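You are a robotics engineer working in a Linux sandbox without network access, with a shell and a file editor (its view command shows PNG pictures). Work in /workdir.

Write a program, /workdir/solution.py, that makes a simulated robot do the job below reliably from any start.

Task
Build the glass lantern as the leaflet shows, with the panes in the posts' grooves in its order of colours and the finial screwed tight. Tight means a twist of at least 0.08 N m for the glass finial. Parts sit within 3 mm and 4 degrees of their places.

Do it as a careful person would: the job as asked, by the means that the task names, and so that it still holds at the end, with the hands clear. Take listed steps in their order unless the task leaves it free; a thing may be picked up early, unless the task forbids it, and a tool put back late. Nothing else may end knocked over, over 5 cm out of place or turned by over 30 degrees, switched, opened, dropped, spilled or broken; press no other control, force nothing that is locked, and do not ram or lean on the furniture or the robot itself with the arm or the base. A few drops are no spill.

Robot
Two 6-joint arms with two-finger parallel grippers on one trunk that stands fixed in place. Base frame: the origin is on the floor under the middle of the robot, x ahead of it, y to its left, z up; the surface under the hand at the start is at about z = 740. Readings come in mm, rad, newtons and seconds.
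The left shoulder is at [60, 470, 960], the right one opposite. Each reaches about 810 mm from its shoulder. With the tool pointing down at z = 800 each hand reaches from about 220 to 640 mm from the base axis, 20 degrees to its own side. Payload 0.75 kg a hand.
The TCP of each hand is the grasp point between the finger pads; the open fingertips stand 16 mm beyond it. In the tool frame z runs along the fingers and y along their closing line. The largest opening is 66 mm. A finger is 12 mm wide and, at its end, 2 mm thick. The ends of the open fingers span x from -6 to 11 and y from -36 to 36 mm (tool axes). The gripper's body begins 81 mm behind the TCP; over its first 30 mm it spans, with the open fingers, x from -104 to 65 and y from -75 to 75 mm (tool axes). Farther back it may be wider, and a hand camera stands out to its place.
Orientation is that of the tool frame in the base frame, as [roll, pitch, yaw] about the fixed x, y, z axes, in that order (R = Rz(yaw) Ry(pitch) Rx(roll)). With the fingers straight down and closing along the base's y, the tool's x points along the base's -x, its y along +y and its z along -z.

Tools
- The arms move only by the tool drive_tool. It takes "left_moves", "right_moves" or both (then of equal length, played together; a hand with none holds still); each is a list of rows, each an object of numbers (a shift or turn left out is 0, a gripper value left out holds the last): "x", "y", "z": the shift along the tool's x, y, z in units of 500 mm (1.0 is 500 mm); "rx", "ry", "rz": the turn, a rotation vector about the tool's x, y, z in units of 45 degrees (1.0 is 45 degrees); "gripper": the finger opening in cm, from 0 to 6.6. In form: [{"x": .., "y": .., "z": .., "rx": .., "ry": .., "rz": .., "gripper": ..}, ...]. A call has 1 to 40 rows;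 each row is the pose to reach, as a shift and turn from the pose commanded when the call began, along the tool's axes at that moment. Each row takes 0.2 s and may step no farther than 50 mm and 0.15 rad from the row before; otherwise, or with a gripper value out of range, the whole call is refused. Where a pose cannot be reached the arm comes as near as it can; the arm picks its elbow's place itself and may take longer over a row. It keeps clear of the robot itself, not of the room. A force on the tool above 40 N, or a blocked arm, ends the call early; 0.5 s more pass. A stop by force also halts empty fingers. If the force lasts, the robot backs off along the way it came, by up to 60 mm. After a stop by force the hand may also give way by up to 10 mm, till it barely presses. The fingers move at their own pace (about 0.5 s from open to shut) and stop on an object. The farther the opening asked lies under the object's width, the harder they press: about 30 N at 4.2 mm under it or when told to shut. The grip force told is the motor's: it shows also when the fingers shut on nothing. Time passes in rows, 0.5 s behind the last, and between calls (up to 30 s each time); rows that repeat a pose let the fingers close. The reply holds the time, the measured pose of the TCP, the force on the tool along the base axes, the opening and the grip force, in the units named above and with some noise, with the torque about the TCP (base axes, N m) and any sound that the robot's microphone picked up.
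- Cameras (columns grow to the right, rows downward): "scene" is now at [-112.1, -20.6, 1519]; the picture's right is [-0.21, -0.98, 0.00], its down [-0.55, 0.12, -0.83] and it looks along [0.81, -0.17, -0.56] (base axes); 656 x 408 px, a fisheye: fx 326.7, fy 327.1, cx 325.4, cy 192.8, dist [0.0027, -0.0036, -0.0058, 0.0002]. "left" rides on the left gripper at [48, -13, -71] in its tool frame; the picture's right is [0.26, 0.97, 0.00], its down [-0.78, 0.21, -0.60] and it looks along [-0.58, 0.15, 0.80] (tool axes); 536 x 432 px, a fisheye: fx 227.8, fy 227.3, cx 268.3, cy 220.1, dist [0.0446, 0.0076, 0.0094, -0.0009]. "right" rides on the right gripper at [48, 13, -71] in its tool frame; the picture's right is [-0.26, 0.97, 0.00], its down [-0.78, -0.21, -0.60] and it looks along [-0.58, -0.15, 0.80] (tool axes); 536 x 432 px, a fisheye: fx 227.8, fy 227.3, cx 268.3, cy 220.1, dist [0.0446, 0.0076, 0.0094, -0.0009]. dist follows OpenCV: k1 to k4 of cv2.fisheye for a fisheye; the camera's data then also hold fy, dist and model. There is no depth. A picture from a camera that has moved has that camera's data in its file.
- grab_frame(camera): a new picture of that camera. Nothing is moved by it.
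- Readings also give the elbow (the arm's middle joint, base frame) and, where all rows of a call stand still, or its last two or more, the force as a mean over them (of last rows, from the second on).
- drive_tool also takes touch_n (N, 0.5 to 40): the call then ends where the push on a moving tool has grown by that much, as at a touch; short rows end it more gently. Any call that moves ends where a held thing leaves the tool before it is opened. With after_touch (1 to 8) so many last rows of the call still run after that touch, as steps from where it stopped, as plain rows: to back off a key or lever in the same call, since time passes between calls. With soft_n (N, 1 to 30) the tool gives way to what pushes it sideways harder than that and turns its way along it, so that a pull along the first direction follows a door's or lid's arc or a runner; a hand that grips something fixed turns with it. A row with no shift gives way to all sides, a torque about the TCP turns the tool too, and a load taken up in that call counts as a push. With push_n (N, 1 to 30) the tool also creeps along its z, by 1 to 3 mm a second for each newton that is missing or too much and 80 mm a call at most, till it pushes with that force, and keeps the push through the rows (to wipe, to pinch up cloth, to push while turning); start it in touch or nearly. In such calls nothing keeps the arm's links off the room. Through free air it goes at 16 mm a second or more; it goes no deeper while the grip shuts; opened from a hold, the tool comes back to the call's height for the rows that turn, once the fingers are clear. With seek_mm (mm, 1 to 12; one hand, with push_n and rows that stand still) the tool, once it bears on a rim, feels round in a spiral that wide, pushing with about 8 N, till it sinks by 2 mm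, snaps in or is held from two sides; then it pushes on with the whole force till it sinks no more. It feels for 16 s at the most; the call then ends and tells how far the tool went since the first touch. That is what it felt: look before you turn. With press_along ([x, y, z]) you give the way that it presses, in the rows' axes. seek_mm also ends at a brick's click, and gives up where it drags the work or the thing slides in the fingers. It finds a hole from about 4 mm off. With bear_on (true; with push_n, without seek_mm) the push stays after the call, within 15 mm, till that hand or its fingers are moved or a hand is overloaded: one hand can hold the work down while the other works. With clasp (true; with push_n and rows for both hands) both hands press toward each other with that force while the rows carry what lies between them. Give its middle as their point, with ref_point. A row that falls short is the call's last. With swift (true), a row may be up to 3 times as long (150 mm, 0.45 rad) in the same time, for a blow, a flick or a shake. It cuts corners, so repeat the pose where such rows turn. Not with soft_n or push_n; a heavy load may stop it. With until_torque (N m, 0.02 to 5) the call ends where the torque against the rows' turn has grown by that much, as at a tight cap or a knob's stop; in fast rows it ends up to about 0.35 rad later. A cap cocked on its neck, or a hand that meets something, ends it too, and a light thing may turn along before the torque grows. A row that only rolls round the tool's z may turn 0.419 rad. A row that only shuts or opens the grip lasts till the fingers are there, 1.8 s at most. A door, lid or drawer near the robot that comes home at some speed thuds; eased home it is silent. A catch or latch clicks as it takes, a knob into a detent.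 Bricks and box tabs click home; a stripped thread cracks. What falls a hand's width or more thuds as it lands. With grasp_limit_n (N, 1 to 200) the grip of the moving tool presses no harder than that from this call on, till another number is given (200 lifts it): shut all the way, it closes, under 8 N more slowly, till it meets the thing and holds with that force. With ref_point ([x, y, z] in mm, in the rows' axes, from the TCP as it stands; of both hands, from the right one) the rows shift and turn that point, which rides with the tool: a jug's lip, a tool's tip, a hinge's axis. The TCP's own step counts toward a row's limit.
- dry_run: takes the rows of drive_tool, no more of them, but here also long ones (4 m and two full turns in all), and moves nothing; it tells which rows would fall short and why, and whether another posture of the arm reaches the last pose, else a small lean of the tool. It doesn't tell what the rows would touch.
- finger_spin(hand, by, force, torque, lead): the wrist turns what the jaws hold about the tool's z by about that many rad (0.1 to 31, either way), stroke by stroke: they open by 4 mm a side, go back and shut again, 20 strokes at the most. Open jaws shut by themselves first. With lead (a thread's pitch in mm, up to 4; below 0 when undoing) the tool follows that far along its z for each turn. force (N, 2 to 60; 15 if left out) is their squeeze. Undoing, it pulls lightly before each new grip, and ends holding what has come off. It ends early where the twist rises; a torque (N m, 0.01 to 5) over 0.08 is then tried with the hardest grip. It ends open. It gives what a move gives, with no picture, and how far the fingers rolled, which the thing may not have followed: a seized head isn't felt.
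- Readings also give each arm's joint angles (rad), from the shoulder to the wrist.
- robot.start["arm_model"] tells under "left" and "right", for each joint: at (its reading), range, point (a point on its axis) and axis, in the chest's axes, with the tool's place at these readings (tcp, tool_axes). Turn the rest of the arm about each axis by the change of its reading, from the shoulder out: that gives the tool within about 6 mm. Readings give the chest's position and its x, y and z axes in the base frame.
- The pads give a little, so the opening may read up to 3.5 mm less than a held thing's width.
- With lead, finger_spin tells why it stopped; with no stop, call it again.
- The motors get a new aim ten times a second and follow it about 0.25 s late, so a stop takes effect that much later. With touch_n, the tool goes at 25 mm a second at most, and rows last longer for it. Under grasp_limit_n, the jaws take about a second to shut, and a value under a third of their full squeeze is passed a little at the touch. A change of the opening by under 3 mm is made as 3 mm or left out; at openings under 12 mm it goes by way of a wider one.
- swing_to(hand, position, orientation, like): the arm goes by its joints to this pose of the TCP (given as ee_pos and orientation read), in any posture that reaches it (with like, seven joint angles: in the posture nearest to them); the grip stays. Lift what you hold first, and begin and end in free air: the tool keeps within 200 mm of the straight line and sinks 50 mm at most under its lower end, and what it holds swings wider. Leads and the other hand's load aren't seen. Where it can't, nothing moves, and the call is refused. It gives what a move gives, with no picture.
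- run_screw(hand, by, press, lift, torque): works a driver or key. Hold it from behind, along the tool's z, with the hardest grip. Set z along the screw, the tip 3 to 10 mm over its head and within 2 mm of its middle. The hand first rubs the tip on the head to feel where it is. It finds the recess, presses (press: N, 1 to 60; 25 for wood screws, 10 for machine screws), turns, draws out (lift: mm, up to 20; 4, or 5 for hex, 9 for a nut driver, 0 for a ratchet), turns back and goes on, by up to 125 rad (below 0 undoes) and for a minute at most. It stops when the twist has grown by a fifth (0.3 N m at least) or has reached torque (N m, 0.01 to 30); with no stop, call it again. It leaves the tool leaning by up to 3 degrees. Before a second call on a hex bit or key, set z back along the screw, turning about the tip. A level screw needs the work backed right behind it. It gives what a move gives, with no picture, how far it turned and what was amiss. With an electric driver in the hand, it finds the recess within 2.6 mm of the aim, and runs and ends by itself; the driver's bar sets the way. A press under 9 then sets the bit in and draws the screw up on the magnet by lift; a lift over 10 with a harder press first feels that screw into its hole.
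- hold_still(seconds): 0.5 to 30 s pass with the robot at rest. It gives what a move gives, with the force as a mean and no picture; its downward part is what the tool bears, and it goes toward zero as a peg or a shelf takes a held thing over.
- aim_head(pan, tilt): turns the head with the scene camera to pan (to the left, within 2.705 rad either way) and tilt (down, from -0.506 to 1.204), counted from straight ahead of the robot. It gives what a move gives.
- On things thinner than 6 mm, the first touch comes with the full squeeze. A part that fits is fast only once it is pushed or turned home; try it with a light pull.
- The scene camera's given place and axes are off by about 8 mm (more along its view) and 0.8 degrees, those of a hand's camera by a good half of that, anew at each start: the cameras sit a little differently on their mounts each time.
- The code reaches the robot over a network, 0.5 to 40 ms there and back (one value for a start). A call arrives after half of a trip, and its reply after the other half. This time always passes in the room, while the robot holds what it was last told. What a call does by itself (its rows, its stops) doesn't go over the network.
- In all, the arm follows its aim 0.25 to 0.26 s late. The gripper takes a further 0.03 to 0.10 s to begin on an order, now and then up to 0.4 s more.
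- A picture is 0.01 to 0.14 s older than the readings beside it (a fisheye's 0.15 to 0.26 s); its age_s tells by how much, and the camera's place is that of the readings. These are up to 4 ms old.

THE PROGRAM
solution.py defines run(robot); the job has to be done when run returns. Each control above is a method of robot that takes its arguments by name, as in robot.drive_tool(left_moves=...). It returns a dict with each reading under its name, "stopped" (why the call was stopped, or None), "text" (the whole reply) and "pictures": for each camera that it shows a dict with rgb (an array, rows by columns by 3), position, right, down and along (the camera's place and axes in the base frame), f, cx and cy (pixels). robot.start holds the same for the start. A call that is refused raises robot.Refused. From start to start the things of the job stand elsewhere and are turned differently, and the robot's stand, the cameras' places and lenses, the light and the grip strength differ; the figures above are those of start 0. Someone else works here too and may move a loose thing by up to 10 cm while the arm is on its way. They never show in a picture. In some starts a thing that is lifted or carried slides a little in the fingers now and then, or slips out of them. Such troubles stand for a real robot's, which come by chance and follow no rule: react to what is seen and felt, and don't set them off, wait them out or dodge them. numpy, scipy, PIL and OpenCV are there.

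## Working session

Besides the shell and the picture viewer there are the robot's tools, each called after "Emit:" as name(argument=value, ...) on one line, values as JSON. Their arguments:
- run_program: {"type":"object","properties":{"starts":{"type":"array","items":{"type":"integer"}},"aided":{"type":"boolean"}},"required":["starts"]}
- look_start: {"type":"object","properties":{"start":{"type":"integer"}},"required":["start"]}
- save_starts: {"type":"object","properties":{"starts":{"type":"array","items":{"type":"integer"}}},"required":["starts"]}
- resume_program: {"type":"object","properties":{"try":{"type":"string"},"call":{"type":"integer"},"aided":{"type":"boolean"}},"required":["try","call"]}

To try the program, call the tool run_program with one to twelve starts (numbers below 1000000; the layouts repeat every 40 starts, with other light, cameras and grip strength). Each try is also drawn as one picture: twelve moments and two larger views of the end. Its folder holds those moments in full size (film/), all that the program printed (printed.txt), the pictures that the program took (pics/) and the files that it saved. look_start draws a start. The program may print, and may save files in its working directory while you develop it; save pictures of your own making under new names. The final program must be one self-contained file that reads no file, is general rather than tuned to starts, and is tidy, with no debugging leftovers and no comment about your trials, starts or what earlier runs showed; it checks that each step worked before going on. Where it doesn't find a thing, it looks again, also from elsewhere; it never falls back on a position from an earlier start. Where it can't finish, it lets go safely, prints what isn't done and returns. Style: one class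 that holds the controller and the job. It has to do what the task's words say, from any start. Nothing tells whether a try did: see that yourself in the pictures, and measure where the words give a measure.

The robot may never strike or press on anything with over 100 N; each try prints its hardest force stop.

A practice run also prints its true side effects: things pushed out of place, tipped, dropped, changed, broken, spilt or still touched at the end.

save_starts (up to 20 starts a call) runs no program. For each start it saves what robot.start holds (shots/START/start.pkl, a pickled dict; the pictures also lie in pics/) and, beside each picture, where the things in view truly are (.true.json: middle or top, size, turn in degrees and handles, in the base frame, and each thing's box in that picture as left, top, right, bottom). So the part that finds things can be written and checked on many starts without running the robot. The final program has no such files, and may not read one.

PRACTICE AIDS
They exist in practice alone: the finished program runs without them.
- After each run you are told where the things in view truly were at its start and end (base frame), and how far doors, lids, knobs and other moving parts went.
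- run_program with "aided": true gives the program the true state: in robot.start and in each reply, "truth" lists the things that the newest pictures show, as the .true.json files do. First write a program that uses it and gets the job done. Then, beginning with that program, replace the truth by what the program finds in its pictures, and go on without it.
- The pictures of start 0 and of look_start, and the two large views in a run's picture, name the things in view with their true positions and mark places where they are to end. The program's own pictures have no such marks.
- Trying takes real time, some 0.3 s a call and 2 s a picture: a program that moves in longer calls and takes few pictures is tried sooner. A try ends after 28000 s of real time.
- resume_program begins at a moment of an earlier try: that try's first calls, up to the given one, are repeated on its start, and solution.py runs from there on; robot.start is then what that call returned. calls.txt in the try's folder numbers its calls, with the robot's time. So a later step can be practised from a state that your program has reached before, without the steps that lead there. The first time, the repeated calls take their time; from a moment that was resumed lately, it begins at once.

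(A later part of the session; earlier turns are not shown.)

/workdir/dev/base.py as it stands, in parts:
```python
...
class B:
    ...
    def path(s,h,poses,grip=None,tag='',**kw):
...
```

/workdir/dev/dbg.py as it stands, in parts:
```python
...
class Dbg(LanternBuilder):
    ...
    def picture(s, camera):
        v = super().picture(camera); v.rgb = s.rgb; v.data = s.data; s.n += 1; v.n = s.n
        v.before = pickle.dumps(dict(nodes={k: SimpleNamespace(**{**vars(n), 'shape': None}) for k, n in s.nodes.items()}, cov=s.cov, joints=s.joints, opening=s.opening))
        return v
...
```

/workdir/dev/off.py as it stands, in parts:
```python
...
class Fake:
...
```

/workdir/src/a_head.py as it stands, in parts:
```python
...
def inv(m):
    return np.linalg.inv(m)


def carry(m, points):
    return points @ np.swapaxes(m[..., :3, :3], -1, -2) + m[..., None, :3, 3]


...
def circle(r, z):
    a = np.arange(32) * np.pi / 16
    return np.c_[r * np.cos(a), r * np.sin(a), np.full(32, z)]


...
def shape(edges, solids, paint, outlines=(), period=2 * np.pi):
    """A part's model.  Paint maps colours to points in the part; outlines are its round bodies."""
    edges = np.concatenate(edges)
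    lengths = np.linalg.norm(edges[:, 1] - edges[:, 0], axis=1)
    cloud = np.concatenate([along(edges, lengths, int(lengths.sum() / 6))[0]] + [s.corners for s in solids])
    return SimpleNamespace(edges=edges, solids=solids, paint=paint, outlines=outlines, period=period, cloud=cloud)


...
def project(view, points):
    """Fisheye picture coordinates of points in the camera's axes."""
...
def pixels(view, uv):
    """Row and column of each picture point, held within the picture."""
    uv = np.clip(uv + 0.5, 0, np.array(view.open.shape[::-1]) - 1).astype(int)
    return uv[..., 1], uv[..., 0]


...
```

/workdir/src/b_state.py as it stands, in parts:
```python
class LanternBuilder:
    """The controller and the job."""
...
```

```bash
cd /workdir; cat dev/dbg.py dev/xc.py dev/x3.py dev/x4.py dev/sh.py dev/off.py dev/o1.py dev/mk.sh dev/plot.py; ls runs; ls runs/012*
```

```text
import pickle, time, traceback
np.set_printoptions(precision=1, suppress=True, linewidth=200)
class Spy:
    def __init__(s, robot, b):
        s._r, s._b, s.start, s.Refused = robot, b, robot.start, robot.Refused
    def __getattr__(s, n):
        def call(**kw):
            r = getattr(s._r, n)(**kw); b = s._b; b.calls += 1
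            if 'truth' in r and r['truth']: b.truth = r['truth']
            if n == 'grab_frame': b.rgb = r['pictures'][kw['camera']]['rgb']; b.data = r['pictures'][kw['camera']]
            elif r.get('stopped') or any(k in kw for k in ('push_n','touch_n','lead','until_torque')) or any(w in r['text'] for w in ('short','ound','slid')):
                t = r['text']; b.say('REPLY', n, {k: v for k, v in kw.items() if 'moves' not in k}, r.get('stopped'), '|', ' '.join(l for l in t.split('\n') if not l.startswith(('clock','left_','right_','chest','head')))[:500])
            return r
        return call
class Dbg(LanternBuilder):
    def __init__(s, robot):
        s.calls = 0; s.f = open('dbg.txt', 'w'); s.n = 0; s.truth = []; s.notes = []
        super().__init__(Spy(robot, s))
    def say(s, *a): print(f'[{s.calls} {s.reading["clock"]:.0f}s]', *a, file=s.f, flush=True)
    def report(s, v, n, m, ft, seen):
        s.notes.append(f"{n} {len(m.points)} q{ft.quality:.2f} c{ft.colour:.2f} s{ft.surprise:.0f}{'' if seen else ' NO'}")
    def report_search(s, n, g, sc): s.say('search', n, g[0], round(sc[0], 2))
    def picture(s, camera):
        v = super().picture(camera); v.rgb = s.rgb; v.data = s.data; s.n += 1; v.n = s.n
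        v.before = pickle.dumps(dict(nodes={k: SimpleNamespace(**{**vars(n), 'shape': None}) for k, n in s.nodes.items()}, cov=s.cov, joints=s.joints, opening=s.opening))
        return v
    def look(s, camera, *w, **k):
        v = super().look(camera, *w, **k); s.show(v); return v
    def show(s, v):
        s.say('look', v.n, v.camera, ', '.join(s.notes)); s.notes = []
        pts = [project(v, carry(P, s.marks(v, [n], P).points)) for n in s.parts() for P in [s.between(v.camera, n)]]
        pickle.dump(dict(data=v.data, camera=v.camera, before=v.before, pts=np.concatenate(pts), truth=s.truth, poses={n: s.pose(n) for n in s.nodes}), open(f'v{v.n:03d}.pkl', 'wb'))
    def rel(s, base, name):
        d = untwist(s.between(base, name)); return np.r_[d[:3], np.degrees(d[3:])]
    def tr(s, key):
        return [(t['centre'], t['yaw'], t['tilt']) for t in s.truth if key in t['name']]
    def force(s, h): return np.array(s.reading[h + '_ft_force'])
    def dump(s):
        pickle.dump(dict(nodes=s.nodes, cov=s.cov, joints=s.joints, aim=s.aim), open(f'state{s.calls}.pkl', 'wb'))
def run(robot):
    b = Dbg(robot); b.log = []
    try: job(b)
    except Exception: b.say(traceback.format_exc()); print(traceback.format_exc()[-300:])
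    pickle.dump(b.log, open('log.pkl', 'wb'))
def aim_at(h, p, dist, az, tilt):
    R = upright(yaw=az) @ leaning(tilt); return frame(np.array(p) - dist * R[:3, 2]) @ R
def azim(h, p): return np.arctan2(p[1] - 470 * SIDE[h], p[0] - 60)
def deg(d): return np.r_[d[:3], np.degrees(d[3:])]
def grooves(b, h):
    v = b.picture(h)
    for n in POSTS:
        base = b.nodes[n].pose.copy(); q = []
        for k in range(4):
            b.nodes[n].pose = base @ upright(yaw=k * QUARTER)
            pr = b.between(h, n); f = b.fit(v, b.marks(v, [n], pr), pr, b.doubt(h, n)); q.append(f.quality if f else 0)
        b.nodes[n].pose = base @ upright(yaw=int(np.argmax(q)) * QUARTER)
        b.say(n, np.round(np.array(q) * 100), b.pose(n)[:3, 3], np.degrees(heading(b.pose(n))))
    b.show(v)
def job(b):
    h = 'left'; r = 'right'
    b.survey()
    P = b.pose('plinth')[:3, 3]; S = b.pose('post stand')[:3, 3]
    b.travel(h, aim_at(h, P, 220, azim(h, P), .2)); b.look(h, *SMALL)
    b.travel(h, aim_at(h, S, 230, azim(h, S) + .5, .3)); b.look(h, *SMALL); grooves(b, h)
    n = max(POSTS, key=lambda n: b.pose(n)[1, 3])
    yaw = wrap(heading(b.pose(n)), QUARTER)
    def G(): return upright(*b.pose(n)[:3, 3], yaw + wrap(heading(b.pose(n)) - yaw, QUARTER)) @ upright(z=109) @ leaning(0.45)
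    b.travel(h, upright(z=50) @ G(), 36); b.look(h, *POSTS)
    b.slide(h, G(), 10); b.look(h, n); b.say('err', deg(untwist(inv(G()) @ b.tool(h))))
    b.say('width', b.grip(h, 0), b.reading['left_grip_force'], b.force(h))
    b.attach(n, 'left tool'); b.loosen(n, (1, 1, .5, .02, .02, .03))
    b.slide(h, upright(z=40) @ b.tool(h), 5); b.loosen(n, (2, 2, 1, .03, .03, .03)); b.look(h, n)
    k = int(np.round(wrap(heading(b.pose(n)) - heading(b.pose('plinth'))) / QUARTER))
    def seat(): return b.pose('plinth') @ upright(yaw=k * QUARTER) @ upright(-SOCKET, -SOCKET, PLINTH_HEIGHT)
    def goal(p, turn=(0, 0, 0)): return seat() @ frame(p, turn) @ b.between(n, 'left tool')
    def err(): return deg(untwist(inv(seat()) @ b.pose(n)))
    def hand(): return deg(untwist(inv(held) @ b.between('left tool', n)))
    held = b.between('left tool', n)
    b.travel(h, goal((0, 0, 50))); b.loosen(n, (.3, .3, .3, .003, .003, .003)); b.look(h, n)
    p = seat()[:3, 3] + (0, 0, 25)
    b.travel(r, aim_at(r, p, 90, azim(r, p), .9)); b.look(r, n)
    def both(): b.look(h, n); b.look(r, n)
    def through(ps, turn, **k):
        path, at = [], b.tool(h)
        for p in ps: path += b.line(h, at, goal(p, turn), 1.5); at = goal(p, turn)
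        return b.drive(h, path, **k)
    for t in range(10):
        tilt = t % 2 * 0.085; turn = (tilt, -tilt, 0); off = 1.8 * (t % 2)
        b.slide(h, goal((off, off, 9), turn), 5); b.look(h, n); through([(off, off, 4)], turn); both(); e0 = err(); f0 = b.force(h)
        if t % 2: through([(off, off, -1.5), (-1.8, -1.8, -3), (-1, -1, -7)], turn, free=False)
        else: through([(0, 0, -6)], turn, free=False)
        e1 = err(); b.loosen(n, (1.5, 1.5, .5, .015, .015, .005)); b.loosen('plinth', (.5, .5, 0, 0, 0, .005)); both()
        b.say('TRIAL', t, e0, 'kin', e1[:3], 'seen', err(), 'hand', hand(), 'F', b.force(h) - f0, 'plinth', b.pose('plinth')[:2, 3])
        if t >= 7 and err()[2] < -3: break
        b.slide(h, upright(z=12) @ b.tool(h), 4); b.loosen(n, (.5, .5, .2, .005, .005, .005))
    through([(0, 0, -10), (0, 0, -17)], (0, 0, 0), free=False); both(); b.say('TRIAL home', err(), b.force(h) - f0)
    for i in range(3):
        b.send(h, [b.aim[h] + (b.angles(h, upright(z=-5) @ b.tool(h)) - b.angles(h))] * 2); b.say('TRIAL push', err(), b.force(h) - f0, b.reading['text'][-200:])
    b.loosen(n, (1.5, 1.5, .5, .015, .015, .005)); both(); b.say('TRIAL home', err(), b.force(h) - f0)
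    b.aim[h] = b.joints[h] - SAG if False else b.aim[h]
    b.send(h, [b.aim[h] - (b.angles(h, upright(z=-18) @ b.tool(h)) - b.angles(h))] * 2)
    b.attach(n, 'plinth'); b.grip(h, 24); b.loosen(n, (1, 1, 2, .03, .03, .02)); both(); b.say('TRIAL open', err(), b.tr('corner post'))
    T = b.tool(h)
    for d in (6, 10, 0):
        b.slide(h, T @ frame((0, d, 0)), 2, free=False); b.loosen(n, (.5, .5, .5, .04, .04, .02)); b.loosen('plinth', (2, 2, 0, 0, 0, .02)); both(); b.say('TRIAL poke', d, err(), b.pose('plinth')[:2, 3], b.tr('corner post')[0])
    b.slide(h, upright(z=60) @ b.tool(h), 10); both()
def job(b):
    b.enter_parts(); b.unfold(); rng = np.random.default_rng(int(b.reading['left_ee_pos'][0] * 10))
    send = b.send
    def spy(hand, commands, grip=None, **o):
        e = dict(h=hand, aim=b.aim[hand].copy(), q0=b.joints[hand].copy(), cmds=np.array(commands), tag=b.tag); r = send(hand, commands, grip, **o); e['q1'] = b.joints[hand].copy(); e['f'] = b.force(hand); e['text'] = r['text'][-300:]; b.log.append(e); return r
    b.send = spy
    for h in SIDE:
        for i in range(5):
            while True:
                p = np.array([rng.uniform(330, 450), SIDE[h] * rng.uniform(-30, 100), rng.uniform(950, 1000)])
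                X = upright(*p, azim(h, p) + rng.uniform(-1.3, 1.3)) @ leaning(rng.uniform(0.2, .7)); q = inverse(h, X)
                if (q > JOINT_LOW + .1).all() and (q < JOINT_HIGH).all(): break
            b.tag = 'big'; b.drive(h, [q])
            q0 = b.joints[h].copy(); T = forward(h, q0)[0]
            b.take(b.robot.swing_to(hand=h, position=T[:3, 3].tolist(), orientation=Rotation.from_matrix(T[:3, :3]).as_euler('xyz').tolist(), like=np.insert(q0, 2, 0).tolist()))
            b.aim[h] = q0.copy(); b.log.append(dict(tag='anchor', h=h, q=q0))
            for j in range(14):
                Y = frame(rng.normal(size=3) * [2, 2, 4] * (4 if j % 7 == 0 else 1)) @ X; b.tag = 'small'
                b.slide(h, Y, 1.5 if j % 2 else 20); b.log[-1]['want'] = inverse(h, Y)
        b.tag = 'big'; b.drive(h, [inverse(h, b.parking(h))])
# sh.py run cols scale [crop x0,y0,x1,y1] ids... : overlays
import sys,pickle,cv2,numpy as np
from montage import montage
run,cols,sc=sys.argv[1],int(sys.argv[2]),float(sys.argv[3]); ims=[]; crop=None; raw=False
for a in sys.argv[4:]:
    if a=='raw': raw=not raw; continue
    if ',' in a: crop=[int(x) for x in a.split(',')]; continue
    d=pickle.load(open(f'/workdir/runs/{run}/v{int(a):03d}.pkl','rb'))
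    im=cv2.resize((255*(d['data']['rgb'][:,:,::-1]/255.)**.7).astype(np.uint8),None,fx=sc,fy=sc,interpolation=cv2.INTER_CUBIC)
    if not raw:
        for u in (d['pts']+.5)*sc-.5: cv2.circle(im,(int(u[0]*16),int(u[1]*16)),10,(255,0,255),-1,cv2.LINE_AA,4)
    if crop: im=np.ascontiguousarray(im[int(crop[1]*sc):int(crop[3]*sc),int(crop[0]*sc):int(crop[2]*sc)])
    cv2.putText(im,a,(4,16),0,.6,(0,255,255),2); ims.append(im)
montage(ims,cols,'/workdir/tmp/m.png')
# offline replay of the survey recordings
import sys,glob,pickle,time,json
src=''.join(open(f).read() for f in sorted(glob.glob('/workdir/src/[a-c]_*.py'))); exec(compile(src,'src','exec'))
np.set_printoptions(precision=2,suppress=True,linewidth=200)
class Fake:
    def __init__(s,L): s.L=L; s.i=0; s.start=L[0]['last']
    def grab_frame(s,camera): return {'pictures':{camera:s.L[s.i]['pic']}}
def draw(b,view,rgb,sc=2):
    im=cv2.resize((255*(rgb[:,:,::-1]/255.)**.75).astype(np.uint8),None,fx=sc,fy=sc,interpolation=cv2.INTER_CUBIC)
    for n in b.parts():
        P=b.between(view.camera,n); m=b.marks(view,[n],P)
        for u in (project(view,carry(P,m.points))+.5)*sc-.5: cv2.circle(im,(int(u[0]*16),int(u[1]*16)),12,(255,0,255),-1,cv2.LINE_AA,4)
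    return im
NM={'lantern plinth':'plinth','lantern roof':'roof','battery tea light':'tea light','glass finial':'finial','post stand':'post stand','pane stand':'pane stand'}
def truth(L):
    T={}
    for l in L:
        for t in l['truth']:
            if t['name'] in NM: T[NM[t['name']]]=t
    return T
from off import *
V=int(sys.argv[1])
for s in sys.argv[2:]:
    L=pickle.load(open(f'runs/007_start{s}/log.pkl','rb')); f=Fake(L); b=LanternBuilder(f); b.enter_parts(); T=truth(L); t0=time.time(); log=[]
    b.report=lambda v,n,m,ft,seen: log.append(f"{n[:6]}{n[-1] if n[-1].isdigit() else ''} {len(m.points)} q{ft.quality:.2f} c{ft.colour:.2f} s{ft.surprise:.0f}{'' if seen else ' NO'}")
    b.report_search=lambda n,g,sc: log.append(f"S:{n} {sc[0]:.2f}")
    def err():
        N=[n for n in T if b.nodes[n].found]; A=np.array([b.pose(n)[:2,3] for n in N])@[1,1j]; C=np.array([T[n]['centre'][:2] for n in N])@[1,1j]
        k=[n in LARGE for n in N]; A=A-A[k].mean(); C=C-C[k].mean(); r=(C*A.conj())[k].sum(); return ' '.join(f'{n[:6]} {e:.1f}' for n,e in zip(N,abs(A*r/abs(r)-C)))
    v=b.picture('scene'); views=[v]; ims=[]
    for n in ('plinth','roof','pane stand','post stand'):
        if b.search(n,[v]): b.match(v,b.family(n),1.0)
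    print(s); ims.append(draw(b,v,L[0]['pic']['rgb']))
    for f.i in range(1,len(L)):
        l=L[f.i]; b.take(l['last']); log.clear(); v=b.look(l['cam']); views.append(v)
        if f.i==2:
            for n in ('tea light','finial'): b.search(n,views)
        for n in ('tea light','finial'):
            if b.nodes[n].found: b.match(v,[n])
        if V or f.i==2 or any('NO' in x for x in log): print('  ',f.i,l['cam'],', '.join(x for x in log if V or 'NO' in x or 'S:' in x))
        ims.append(draw(b,v,l['pic']['rgb']))
    print('  end',err(),round(time.time()-t0,1),*[np.degrees(b.nodes[h+' arm'].offset).round(1) for h in SIDE])
    pickle.dump(ims,open(f'tmp/ims{s}.pkl','wb'))
#!/bin/bash
cd /workdir; cat src/[a-z]_*.py dev/dbg.py $1 > solution.py; python -m py_compile solution.py && wc -l solution.py
import numpy as np,cv2
COL=[(0,0,255),(255,0,0),(0,160,0),(0,140,255),(200,0,200),(0,0,0)]
def panel(series,xr,yr,title='',w=260,h=220,grid=10):
    im=np.full((h,w,3),255,np.uint8); X=lambda x:(np.asarray(x)-xr[0])/(xr[1]-xr[0])*(w-1); Y=lambda y:(yr[1]-np.asarray(y))/(yr[1]-yr[0])*(h-1)
    gx,gy=(grid,grid) if np.isscalar(grid) else grid
    for x in np.arange(np.ceil(xr[0]/gx)*gx,xr[1],gx): cv2.line(im,(int(X(x)),0),(int(X(x)),h),(150,)*3 if abs(x)<1e-9 else (228,)*3)
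    for y in np.arange(np.ceil(yr[0]/gy)*gy,yr[1],gy): cv2.line(im,(0,int(Y(y))),(w,int(Y(y))),(150,)*3 if abs(y)<1e-9 else (228,)*3)
    for c,(x,y,*m) in zip(COL,series):
        P=np.c_[X(x),Y(y)].round().astype(np.int32)
        if not m: cv2.polylines(im,[P],False,c,1,cv2.LINE_AA)
        for p in P: cv2.circle(im,tuple(p.tolist()),2 if m else 1,c,-1)
    cv2.putText(im,title,(3,12),0,.42,(0,0,0)); cv2.rectangle(im,(0,0),(w-1,h-1),(0,0,0)); return im
def sheet(rows,out='/workdir/tmp/m.png'): cv2.imwrite(out,np.vstack([np.hstack(r) for r in rows]))
003_start3
004_start3
005_start3
005_start43
007_start45
007_start49
007_start56
007_start58
007_start59
007_start60
007_start67
007_start71
007_start77
007_start79
007_start81
007_start82
008_start3
009_start3
009_start49
010_start3
010_start49
011_start3
011_start49
012_start3
012_start49
runs/012_start3:
calls.txt
dbg.txt
film
film.png
log.pkl
pics
printed.txt
solution.py

runs/012_start49:
calls.txt
dbg.txt
film
film.png
log.pkl
pics
printed.txt
solution.py
```

View /workdir/start0/pics/000_scene.png

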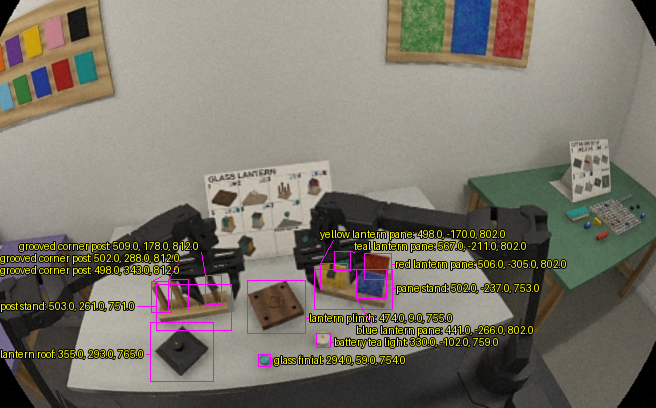

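```bash
cd /workdir; python - <<'E'
import json
L=json.load(open('dev/layouts.json'))
print(type(L), (list(L.items())[0] if isinstance(L,dict) else L[0]))
E
cat dev/tab.py; cat shots/0/pics/*scene*.true.json 2>/dev/null | head -c 700; ls shots/0 shots/0/pics
```

```text
<class 'dict'> ('3', [{'name': 'lantern plinth', 'centre': [343.0, 26.0, 755.0], 'size': [128.0, 128.0, 30.0], 'yaw': -67.0, 'tilt': 0, 'foot_top_z': [740.0, 770.0], 'box': [312, 27, 434, 154]}, {'name': 'grooved corner post', 'centre': [495.0, 248.0, 812.0], 'size': [18.0, 18.0, 129.0], 'yaw': -80.0, 'tilt': 0, 'foot_top_z': [748.0, 877.0]}, {'name': 'grooved corner post', 'centre': [505.0, 194.0, 812.0], 'size': [18.0, 18.0, 129.0], 'yaw': -80.0, 'tilt': 0, 'foot_top_z': [748.0, 877.0]}, {'name': 'grooved corner post', 'centre': [515.0, 140.0, 812.0], 'size': [18.0, 18.0, 129.0], 'yaw': 10.0, 'tilt': 0, 'foot_top_z': [748.0, 877.0]}, {'name': 'grooved corner post', 'centre': [525.0, 86.0, 812.0], 'size': [18.0, 18.0, 129.0], 'yaw': -170.0, 'tilt': 0, 'foot_top_z': [748.0, 877.0], 'box': [421, 213, 449, 243]}, {'name': 'teal lantern pane', 'centre': [434.0, -230.0, 802.0], 'size': [77.0, 4.0, 113.0], 'yaw': -113.0, 'tilt': 2, 'foot_top_z': [746.0, 859.0], 'box': [192, 183, 248, 231]}, {'name': 'yellow lantern pane', 'centre': [361.0, -198.0, 802.0], 'size': [77.0, 4.0, 113.0], 'yaw': -113.0, 'tilt': 2, 'foot_top_z': [746.0, 859.0], 'box': [180, 133, 256, 174]}, {'name': 'red lantern pane', 'centre': [387.0, -332.0, 802.0], 'size': [77.0, 4.0, 113.0], 'yaw': -113.0, 'tilt': 2, 'foot_top_z': [746.0, 859.0], 'box': [108, 172, 181, 210]}, {'name': 'blue lantern pane', 'centre': [316.0, -301.0, 802.0], 'size': [77.0, 4.0, 113.0], 'yaw': -113.0, 'tilt': 2, 'foot_top_z': [746.0, 859.0], 'box': [97, 123, 183, 166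]}, {'name': 'battery tea light', 'centre': [443.0, -98.0, 759.0], 'size': [38.0, 38.0, 38.0], 'yaw': -115.0, 'tilt': 0, 'foot_top_z': [740.0, 778.0], 'box': [293, 160, 318, 187]}, {'name': 'lantern roof', 'centre': [314.0, 195.0, 765.0], 'size': [116.0, 116.0, 51.0], 'yaw': -102.0, 'tilt': 0, 'foot_top_z': [740.0, 791.0], 'box': [409, 18, 520, 130]}, {'name': 'glass finial', 'centre': [503.0, 2.0, 754.0], 'size': [28.0, 28.0, 28.0], 'yaw': -179.0, 'tilt': 0, 'foot_top_z': [740.0, 768.0], 'box': [359, 191, 368, 206]}, {'name': 'pane stand', 'centre': [374.0, -265.0, 753.0], 'size': [216.0, 120.0, 26.0], 'yaw': -113.0, 'tilt': 0, 'foot_top_z': [740.0, 766.0], 'box': [119, 103, 267, 205]}, {'name': 'lantern leaflet', 'centre': [701.0, -125.0, 873.0], 'size': [420.0, 193.0, 265.0], 'yaw': -88.0, 'tilt': 0, 'foot_top_z': [740.0, 1005.0], 'box': [206, 230, 457, 405]}, {'name': 'post stand', 'centre': [510.0, 167.0, 751.0], 'size': [220.0, 70.0, 22.0], 'yaw': -80.0, 'tilt': 0, 'foot_top_z': [740.0, 762.0], 'box': [465, 149, 492, 163]}])
import json,glob,pickle,numpy as np
def truth(s):
    T={}
    for c in ('scene','left','right'):
        for t in json.load(open(f'shots/{s}/pics/000_{c}.true.json'))['things']:
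            T[(t['name'],tuple(t['centre']))]=t
    return list(T.values())
if __name__=='__main__':
  for s in range(40):
    T=truth(s)
    st=pickle.load(open(f'shots/{s}/start.pkl','rb'))
    o=f'{s:2d} '
    for n in ('lantern plinth','post stand','pane stand','lantern roof','battery tea light','glass finial'):
        t=[x for x in T if x['name']==n]
        o+= (f"{n.split()[-1][:4]} {t[0]['centre'][0]:4.0f},{t[0]['centre'][1]:4.0f},{t[0]['centre'][2]:3.0f},{t[0]['yaw']:4.0f} | " if t else ' none                   | ')
    print(o)
  names=set()
  for s in range(40):
    for t in truth(s): names.add((t['name'],tuple(t['size'])))
  print(names)
  for s in range(40):
    st=pickle.load(open(f'shots/{s}/start.pkl','rb'))
    print(s,st['left_ee_pos'],st['left_orientation'],st['right_ee_pos'],st['right_orientation'],st['head pan, tilt'],st['chest position'], st['pictures']['scene']['position'], st['pictures']['left']['f'],st['pictures']['scene']['f'],st['pictures']['left']['rgb'].shape)
{"time_s": 0.0, "things": [{"name": "lantern plinth", "centre": [474.0, 9.0, 755.0], "size": [128.0, 128.0, 30.0], "yaw": 16.0, "tilt": 0, "foot_top_z": [740.0, 770.0], "box": [247, 280, 305, 333]}, {"name": "grooved corner post", "centre": [498.0, 343.0, 812.0], "size": [18.0, 18.0, 129.0], "yaw": -86.0, "tilt": 0, "foot_top_z": [748.0, 877.0], "box": [151, 281, 171, 312]}, {"name": "grooved corner post", "centre": [502.0, 288.0, 812.0], "size": [18.0, 18.0, 129.0], "yaw": -86.0, "tilt": 0, "foot_top_z": [748.0, 877.0], "box": [168, 279, 188, 309]}, {"name": "grooved corner post", "centre": [505.0, 233.0, 812.0], "size": [18.0, 18.0, 129.0], "yaw": 4.0, "tilt": 0, "foot_top_z": [748.0, 877.shots/0:
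pics
start.pkl

shots/0/pics:
000_left.json
000_left.png
000_left.true.json
000_right.json
000_right.png
000_right.true.json
000_scene.json
000_scene.png
000_scene.true.json
```

```bash
cd /workdir; cat > dev/lay.py <<'E'
import json,numpy as np,cv2,sys
L=json.load(open('/workdir/dev/layouts.json'))
S=0.27
def px(x,y): return (int((520-y)*S),int((800-x)*S))
C={'plinth':(30,60,110),'roof':(60,60,60),'stand':(120,190,230),'post':(0,120,200),'teal':(160,160,0),'yellow':(0,220,220),'red':(0,0,230),'blue':(230,60,0),'light':(200,0,200),'finial':(0,170,0),'leaflet':(200,200,200)}
def draw(k,extra=None):
    im=np.full((int(620*S),int(1040*S),3),255,np.uint8)
    for s in (1,-1):
        for r in (560,680): cv2.circle(im,px(60,470*s),int(r*S),(215,215,215),1)
    for t in sorted(L[str(k)],key=lambda t:-t['size'][0]*t['size'][1]):
        n=t['name']; key=n.split()[0] if n.endswith(' pane') else n.split()[-1]
        a=np.radians(t['yaw']); R=np.array([[np.cos(a),-np.sin(a)],[np.sin(a),np.cos(a)]])
        P=np.array([[1,1],[1,-1],[-1,-1],[-1,1]])*t['size'][:2]/2@R.T+t['centre'][:2]
        P=np.array([px(*p) for p in P]); cv2.fillConvexPoly(im,P,C[key]); cv2.polylines(im,[P],True,C[key],2 if 'pane' in n and key!='stand' else 1)
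    if extra is not None:
        x,y,a=extra; R=np.array([[np.cos(a),-np.sin(a)],[np.sin(a),np.cos(a)]])
        P=np.array([px(*p) for p in np.array([[1,1],[1,-1],[-1,-1],[-1,1]])*64@R.T+(x,y)]); cv2.polylines(im,[P],True,(0,0,255),1)
    cv2.putText(im,str(k),(3,14),0,.5,(0,0,0)); cv2.rectangle(im,(0,0),im.shape[1::-1],(0,0,0)); return im
def sheet(ims): cv2.imwrite('/workdir/tmp/m.png',np.vstack([np.hstack(ims[i:i+5]) for i in range(0,40,5)]))
if __name__=='__main__': sheet([draw(k) for k in range(40)])
E
python dev/lay.py
```

```text
(no output)
```

View /workdir/tmp/m.png

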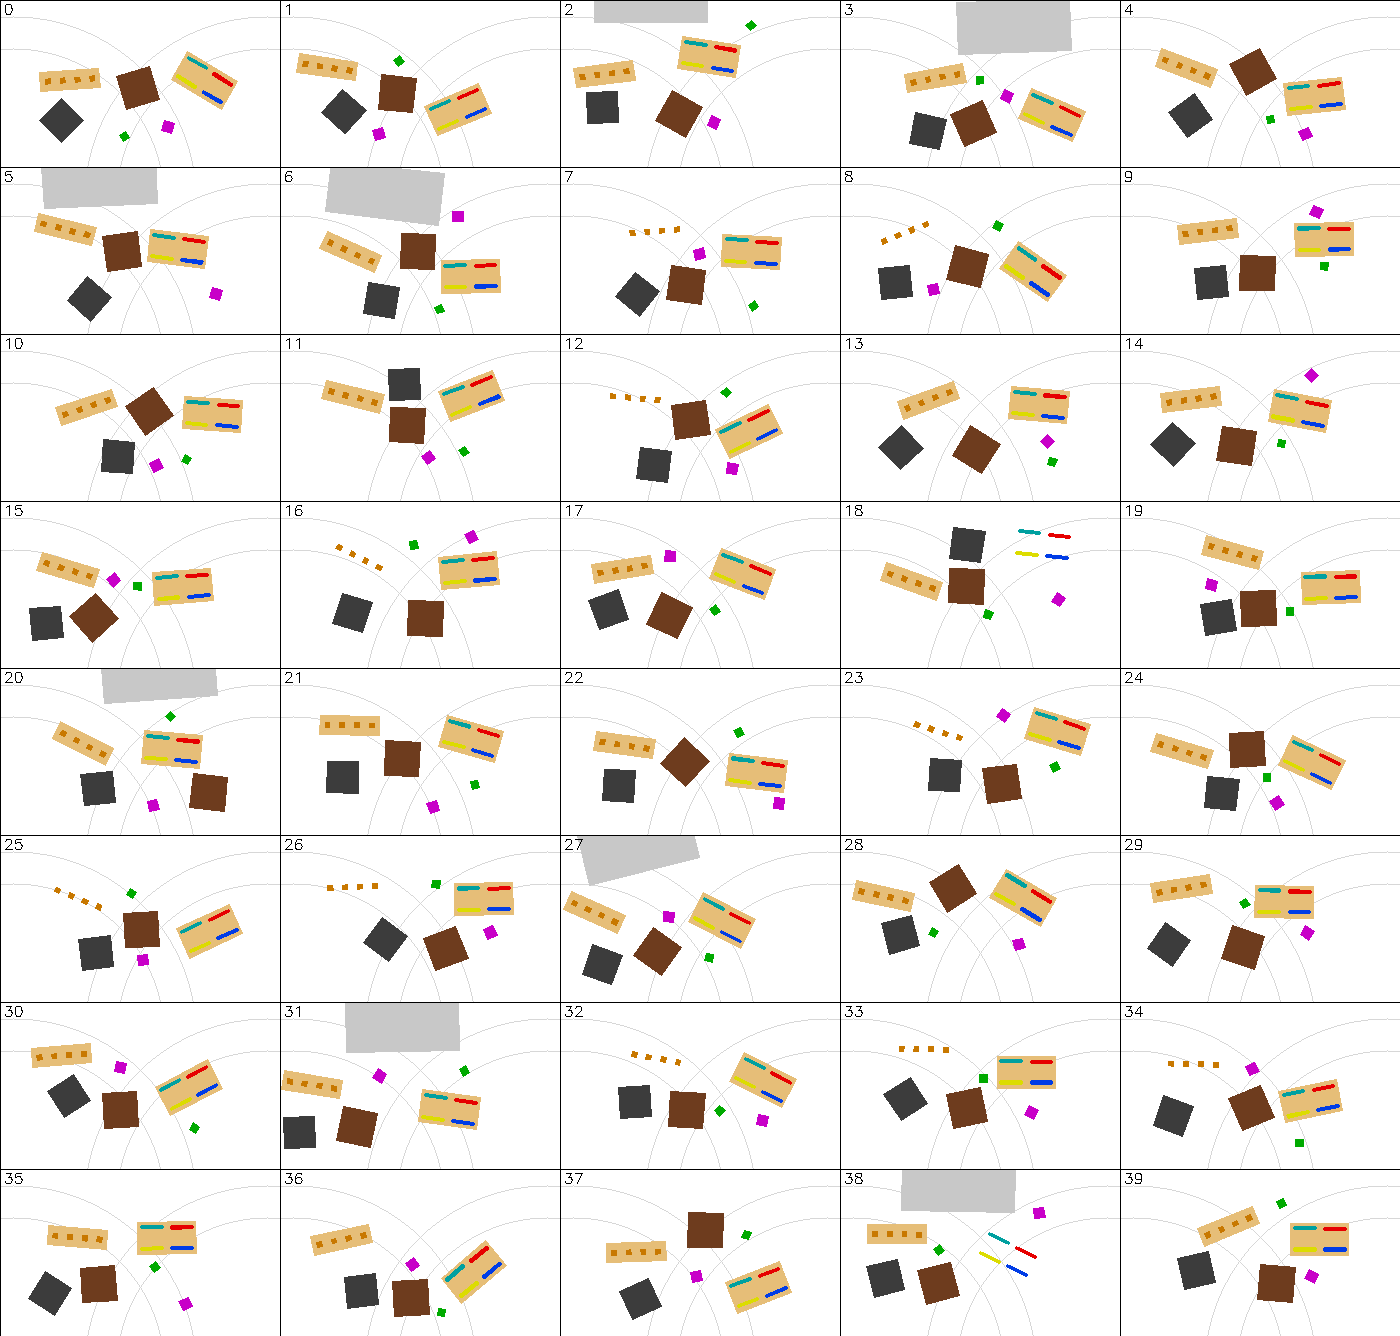

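```bash
cd /workdir; python - <<'E'
import pickle,numpy as np
s=pickle.load(open('shots/0/start.pkl','rb'))
m=s['arm_model']['left']
print(m.keys() if isinstance(m,dict) else type(m))
for j in (m['joints'] if isinstance(m,dict) and 'joints' in m else m): print(j)
E
grep -i -n "table\|desk" runs/011_start3/printed.txt | head; cat runs/011_start3/dbg.txt | cut -c1-260 | grep -v look | head -30
```

```text
dict_keys(['at', 'range', 'point', 'axis', 'slides', 'tcp', 'tool_axes'])
at
range
point
axis
slides
tcp
tool_axes
[4 8s] search plinth [337.7  43.2   0.4] 0.6
[4 8s] search roof [311.  216.4   1.4] 0.56
[4 8s] search pane stand [ 371.1 -250.3    1.2] 0.57
[4 8s] search post stand [505.8 186.3   1.8] 0.55
[6 8s] search tea light [439.8 -81.7   0.3] 0.55
[6 8s] search finial [504.2  17.1  -0.2] 0.56
[11 18s] post 0 [65. 77. 73. 56.] [525.4  95.5 748. ] -169.15643309585576
[11 18s] post 1 [47. 39. 60. 60.] [515.1 149.5 748. ] -79.15643358549531
[11 18s] post 2 [57. 63. 85. 80.] [504.7 203.6 748. ] -79.15643358549531
[11 18s] post 3 [46. 50. 61. 52.] [494.4 257.6 748. ] -79.15643358549531
[15 22s] err [ 0.  -0.7  2.2  0.4  0.1  0.5]
[16 24s] width 17.1 24.9 [-0.6  0.2  4.2]
[23 37s] REPLY drive_tool {} None | left hand out of reach, approached as far as the arm can: row 4 (row 4: the arm would meet the other arm; short by 5.0 mm and 0.0 rad) left joints allow a turn about the tool's z of: [4.887, -1.222]
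[25 39s] REPLY drive_tool {} None | left hand out of reach, approached as far as the arm can: row 2 (row 2: the arm would meet the other arm; short by 6.0 mm and 0.017 rad) left joints allow a turn about the tool's z of: [1.222, -1.222]
[28 40s] REPLY drive_tool {} None | left hand out of reach, approached as far as the arm can: row 2 (row 2: the arm would meet the other arm; short by 3.0 mm and 0.0 rad) left joints allow a turn about the tool's z of: [1.222, -1.222]
[30 42s] TRIAL 0 [-5.1  5.4 23.1  0.7  1.1  0.6] kin [-5.4  5.6 22.7] seen [-5.6  7.3 21.6  2.3  1.4  0.6] hand [ 0.3  2.4 -1.8  2.2  0.1  0. ] F [ 1.   1.1 -0.3] plinth [343.   33.2]
[39 55s] TRIAL 1 [ 5.2 -6.5  5.8  4.6 -5.6 -1. ] kin [-0.7 -0.5 -4.6] seen [ 0.2 -0.  -4.7  5.1 -5.5  0.1] hand [ 1.1  2.6 -1.9  2.2 -0.3  0. ] F [-1.3 -0.4  1.4] plinth [343.   33.1]
[41 57s] REPLY drive_tool {} None | left hand out of reach, approached as far as the arm can: row 4 (row 4: the arm would meet the other arm; short by 5.0 mm and 0.035 rad) left joints allow a turn about the tool's z of: [4.887, -1.047]
[43 58s] REPLY drive_tool {} None | left hand out of reach, approached as far as the arm can: row 1 (row 1: the arm would meet the other arm; short by 3.0 mm and 0.017 rad) left joints allow a turn about the tool's z of: [4.887, -1.047]
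[46 60s] REPLY drive_tool {} None | left hand out of reach, approached as far as the arm can: row 1 (row 1: the arm would meet the other arm; short by 3.0 mm and 0.0 rad) left joints allow a turn about the tool's z of: [4.887, -1.047]
[48 61s] TRIAL 2 [ 4.3  0.2  7.8  1.9 -2.5 -0. ] kin [4.4 0.3 7.9] seen [ 5.  -0.   7.7  1.6 -2.5  0.1] hand [ 1.5  1.6 -2.   1.9 -0.5 -0. ] F [1.2 0.9 0. ] plinth [342.2  33.1]
[57 72s] TRIAL 3 [ 5.2 -0.3  7.5  4.5 -5.6  0.3] kin [-0.6  0.6 -6.2] seen [ 0.2 -0.  -6.1  4.9 -4.5 -0.1] hand [ 1.1  1.3 -1.9  1.5 -0.3  0.2] F [-0.7  2.1  2.8] plinth [340.8  35.6]
[61 75s] REPLY drive_tool {} None | left hand out of reach, approached as far as the arm can: row 2 (row 2: the arm would meet the other arm; short by 7.0 mm and 0.0 rad) left joints allow a turn about the tool's z of: [4.712, -1.222]
[64 77s] REPLY drive_tool {} None | left hand out of reach, approached as far as the arm can: row 1 (row 1: the arm would meet the other arm; short by 5.0 mm and 0.017 rad) left joints allow a turn about the tool's z of: [4.712, -1.222]
[66 78s] TRIAL 4 [ 3.3  0.5 12.1  0.  -0.3 -0.3] kin [ 3.7  0.6 12.2] seen [ 4.  -0.3 12.  -0.5 -0.5 -0.2] hand [ 1.6  0.1 -1.9  1.  -0.5  0.4] F [-0.6  0.1  0.1] plinth [340.4  36.6]
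[75 90s] TRIAL 5 [ 3.7 -5.3  6.8  4.8 -5.  -0.9] kin [-0.4 -0.5 -5.3] seen [ 0.2 -0.2 -5.   5.3 -4.8 -0.1] hand [ 1.2  1.1 -1.9  1.4 -0.3  0.3] F [ 0.5 -0.5  1.3] plinth [339.5  39.1]
[79 94s] REPLY drive_tool {} None | left hand out of reach, approached as far as the arm can: row 6 (row 6: the arm would meet the other arm; short by 3.0 mm and 0.0 rad) left joints allow a turn about the tool's z of: [4.887, -1.222]
[82 96s] REPLY drive_tool {} None | left hand out of reach, approached as far as the arm can: row 3 (row 3: the arm would meet the other arm; short by 5.0 mm and 0.0 rad) left joints allow a turn about the tool's z of: [4.887, -1.222]
[84 97s] TRIAL 6 [ 1.9 -1.3  8.2 -0.6 -0.2 -0.1] kin [1.5 1.1 5.4] seen [ 1.5  0.8  5.6 -0.7 -0.1 -0.4] hand [ 1.5  0.1 -1.8  1.  -0.4  0.4] F [-0.5  0.1 -0.1] plinth [339.4  40.6]
[93 107s] TRIAL 7 [ 4.5  3.1  2.8  4.8 -5.2 -0.2] kin [2.6 1.9 0.1] seen [ 3.1  1.7  0.   5.2 -4.4 -0.6] hand [-0.  -0.1 -1.6  0.8  0.5  0.1] F [ 0.1 -1.9 11. ] plinth [338.7  43.9]
```

View /workdir/runs/011_start3/film.png

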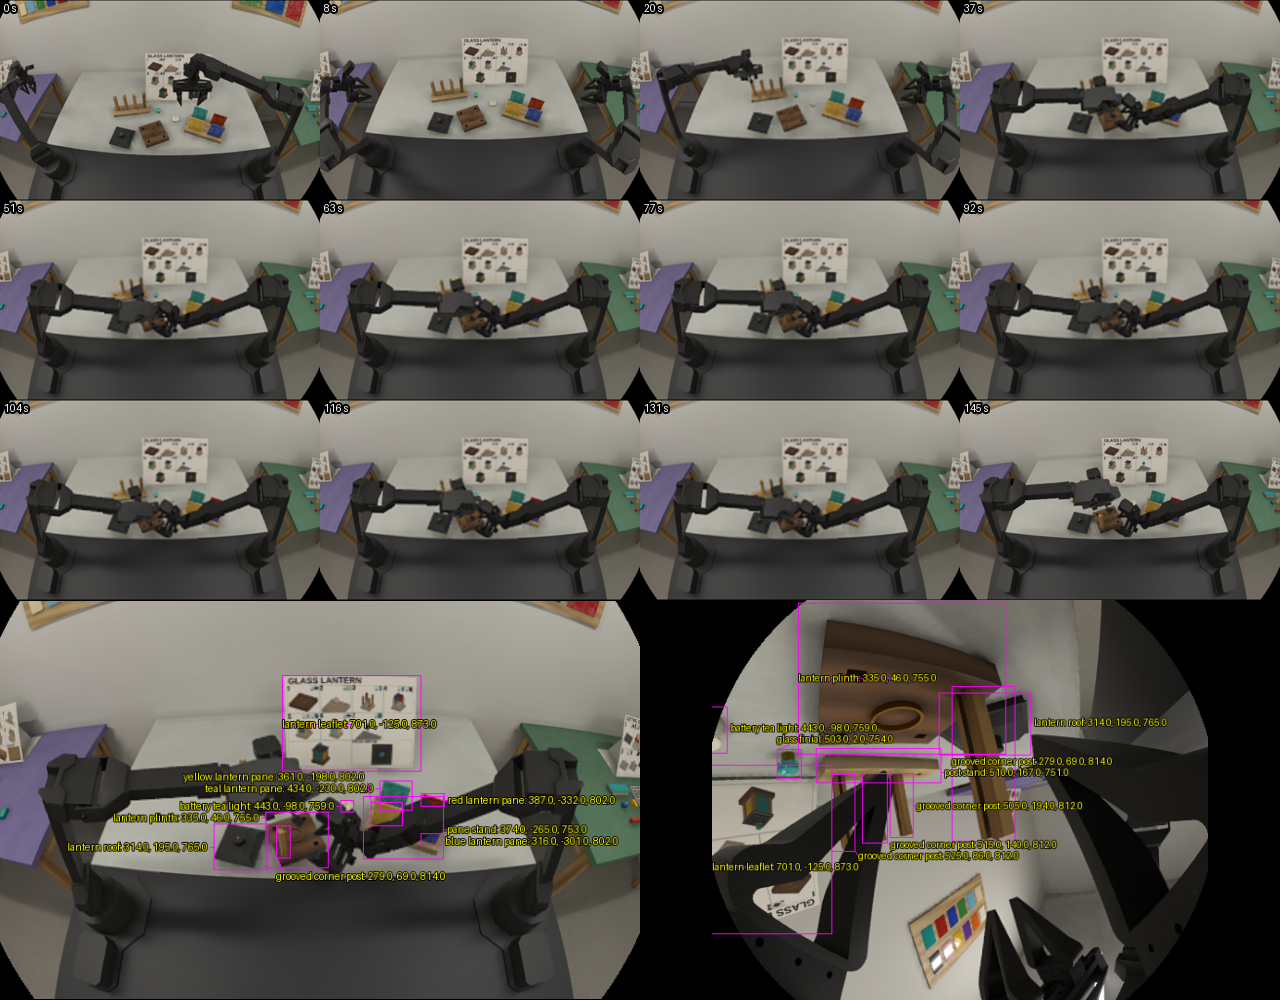

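```bash
cd /workdir; python - <<'E'
import pickle,numpy as np,json
s=pickle.load(open('shots/0/start.pkl','rb'))
for h in ('left','right'): print(s['arm_model'][h]['range'])
L=json.load(open('dev/layouts.json')); out=[]
for k,T in L.items():
    m=[]
    for t in T:
        if 'leaflet' in t['name']: continue
        a=np.radians(t['yaw']); R=np.array([[np.cos(a),-np.sin(a)],[np.sin(a),np.cos(a)]])
        P=np.array([[1,1],[1,-1],[-1,-1],[-1,1]])*t['size'][:2]/2@R.T+t['centre'][:2]; m.append((P[:,0].min(),P[:,0].max()))
    out.append((round(min(a for a,b in m)),round(max(b for a,b in m))))
print(sorted(a for a,b in out)); print(sorted(b for a,b in out))
# table edge from the scene picture of a survey
import sys; sys.path.insert(0,'dev')
from off import *
for st in (81,45,49):
    L=pickle.load(open(f'runs/007_start{st}/log.pkl','rb')); f=Fake(L); b=LanternBuilder(f); v=b.picture('scene')
    xs=np.arange(100,300,4.); 
    for y in (-400,-50,450):
        p=np.c_[xs,np.full_like(xs,y),np.full_like(xs,740)]; at=pixels(v,project(v,carry(inv(v.pose),p))); g=np.diff(v.tone[at].mean(1)); print(st,y,xs[g.argmax()],end='; ')
    print()
E
```

```text
[[-3.05433, 3.05433], [-1.81514, 1.22173], [0.0, 0.0], [0.03491, 3.10669], [-3.05433, 3.05433], [-1.8326, 2.19911], [-3.05433, 3.05433]]
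[[-3.05433, 3.05433], [-1.81514, 1.22173], [0.0, 0.0], [0.03491, 3.10669], [-3.05433, 3.05433], [-1.8326, 2.19911], [-3.05433, 3.05433]]
[229, 239, 241, 245, 245, 247, 249, 253, 256, 259, 261, 263, 268, 272, 273, 277, 278, 279, 279, 282, 284, 290, 290, 296, 299, 299, 300, 300, 301, 302, 303, 307, 309, 310, 314, 315, 331, 332, 359, 361]
[564, 564, 565, 579, 580, 581, 590, 595, 601, 601, 603, 603, 607, 607, 609, 611, 617, 622, 624, 625, 626, 630, 633, 635, 636, 638, 640, 645, 654, 655, 659, 659, 671, 672, 674, 689, 690, 693, 704, 726]
81 -400 208.0; 81 -50 216.0; 81 450 224.0; 
45 -400 248.0; 45 -50 244.0; 45 450 236.0; 
49 -400 272.0; 49 -50 256.0; 49 450 240.0; 
```

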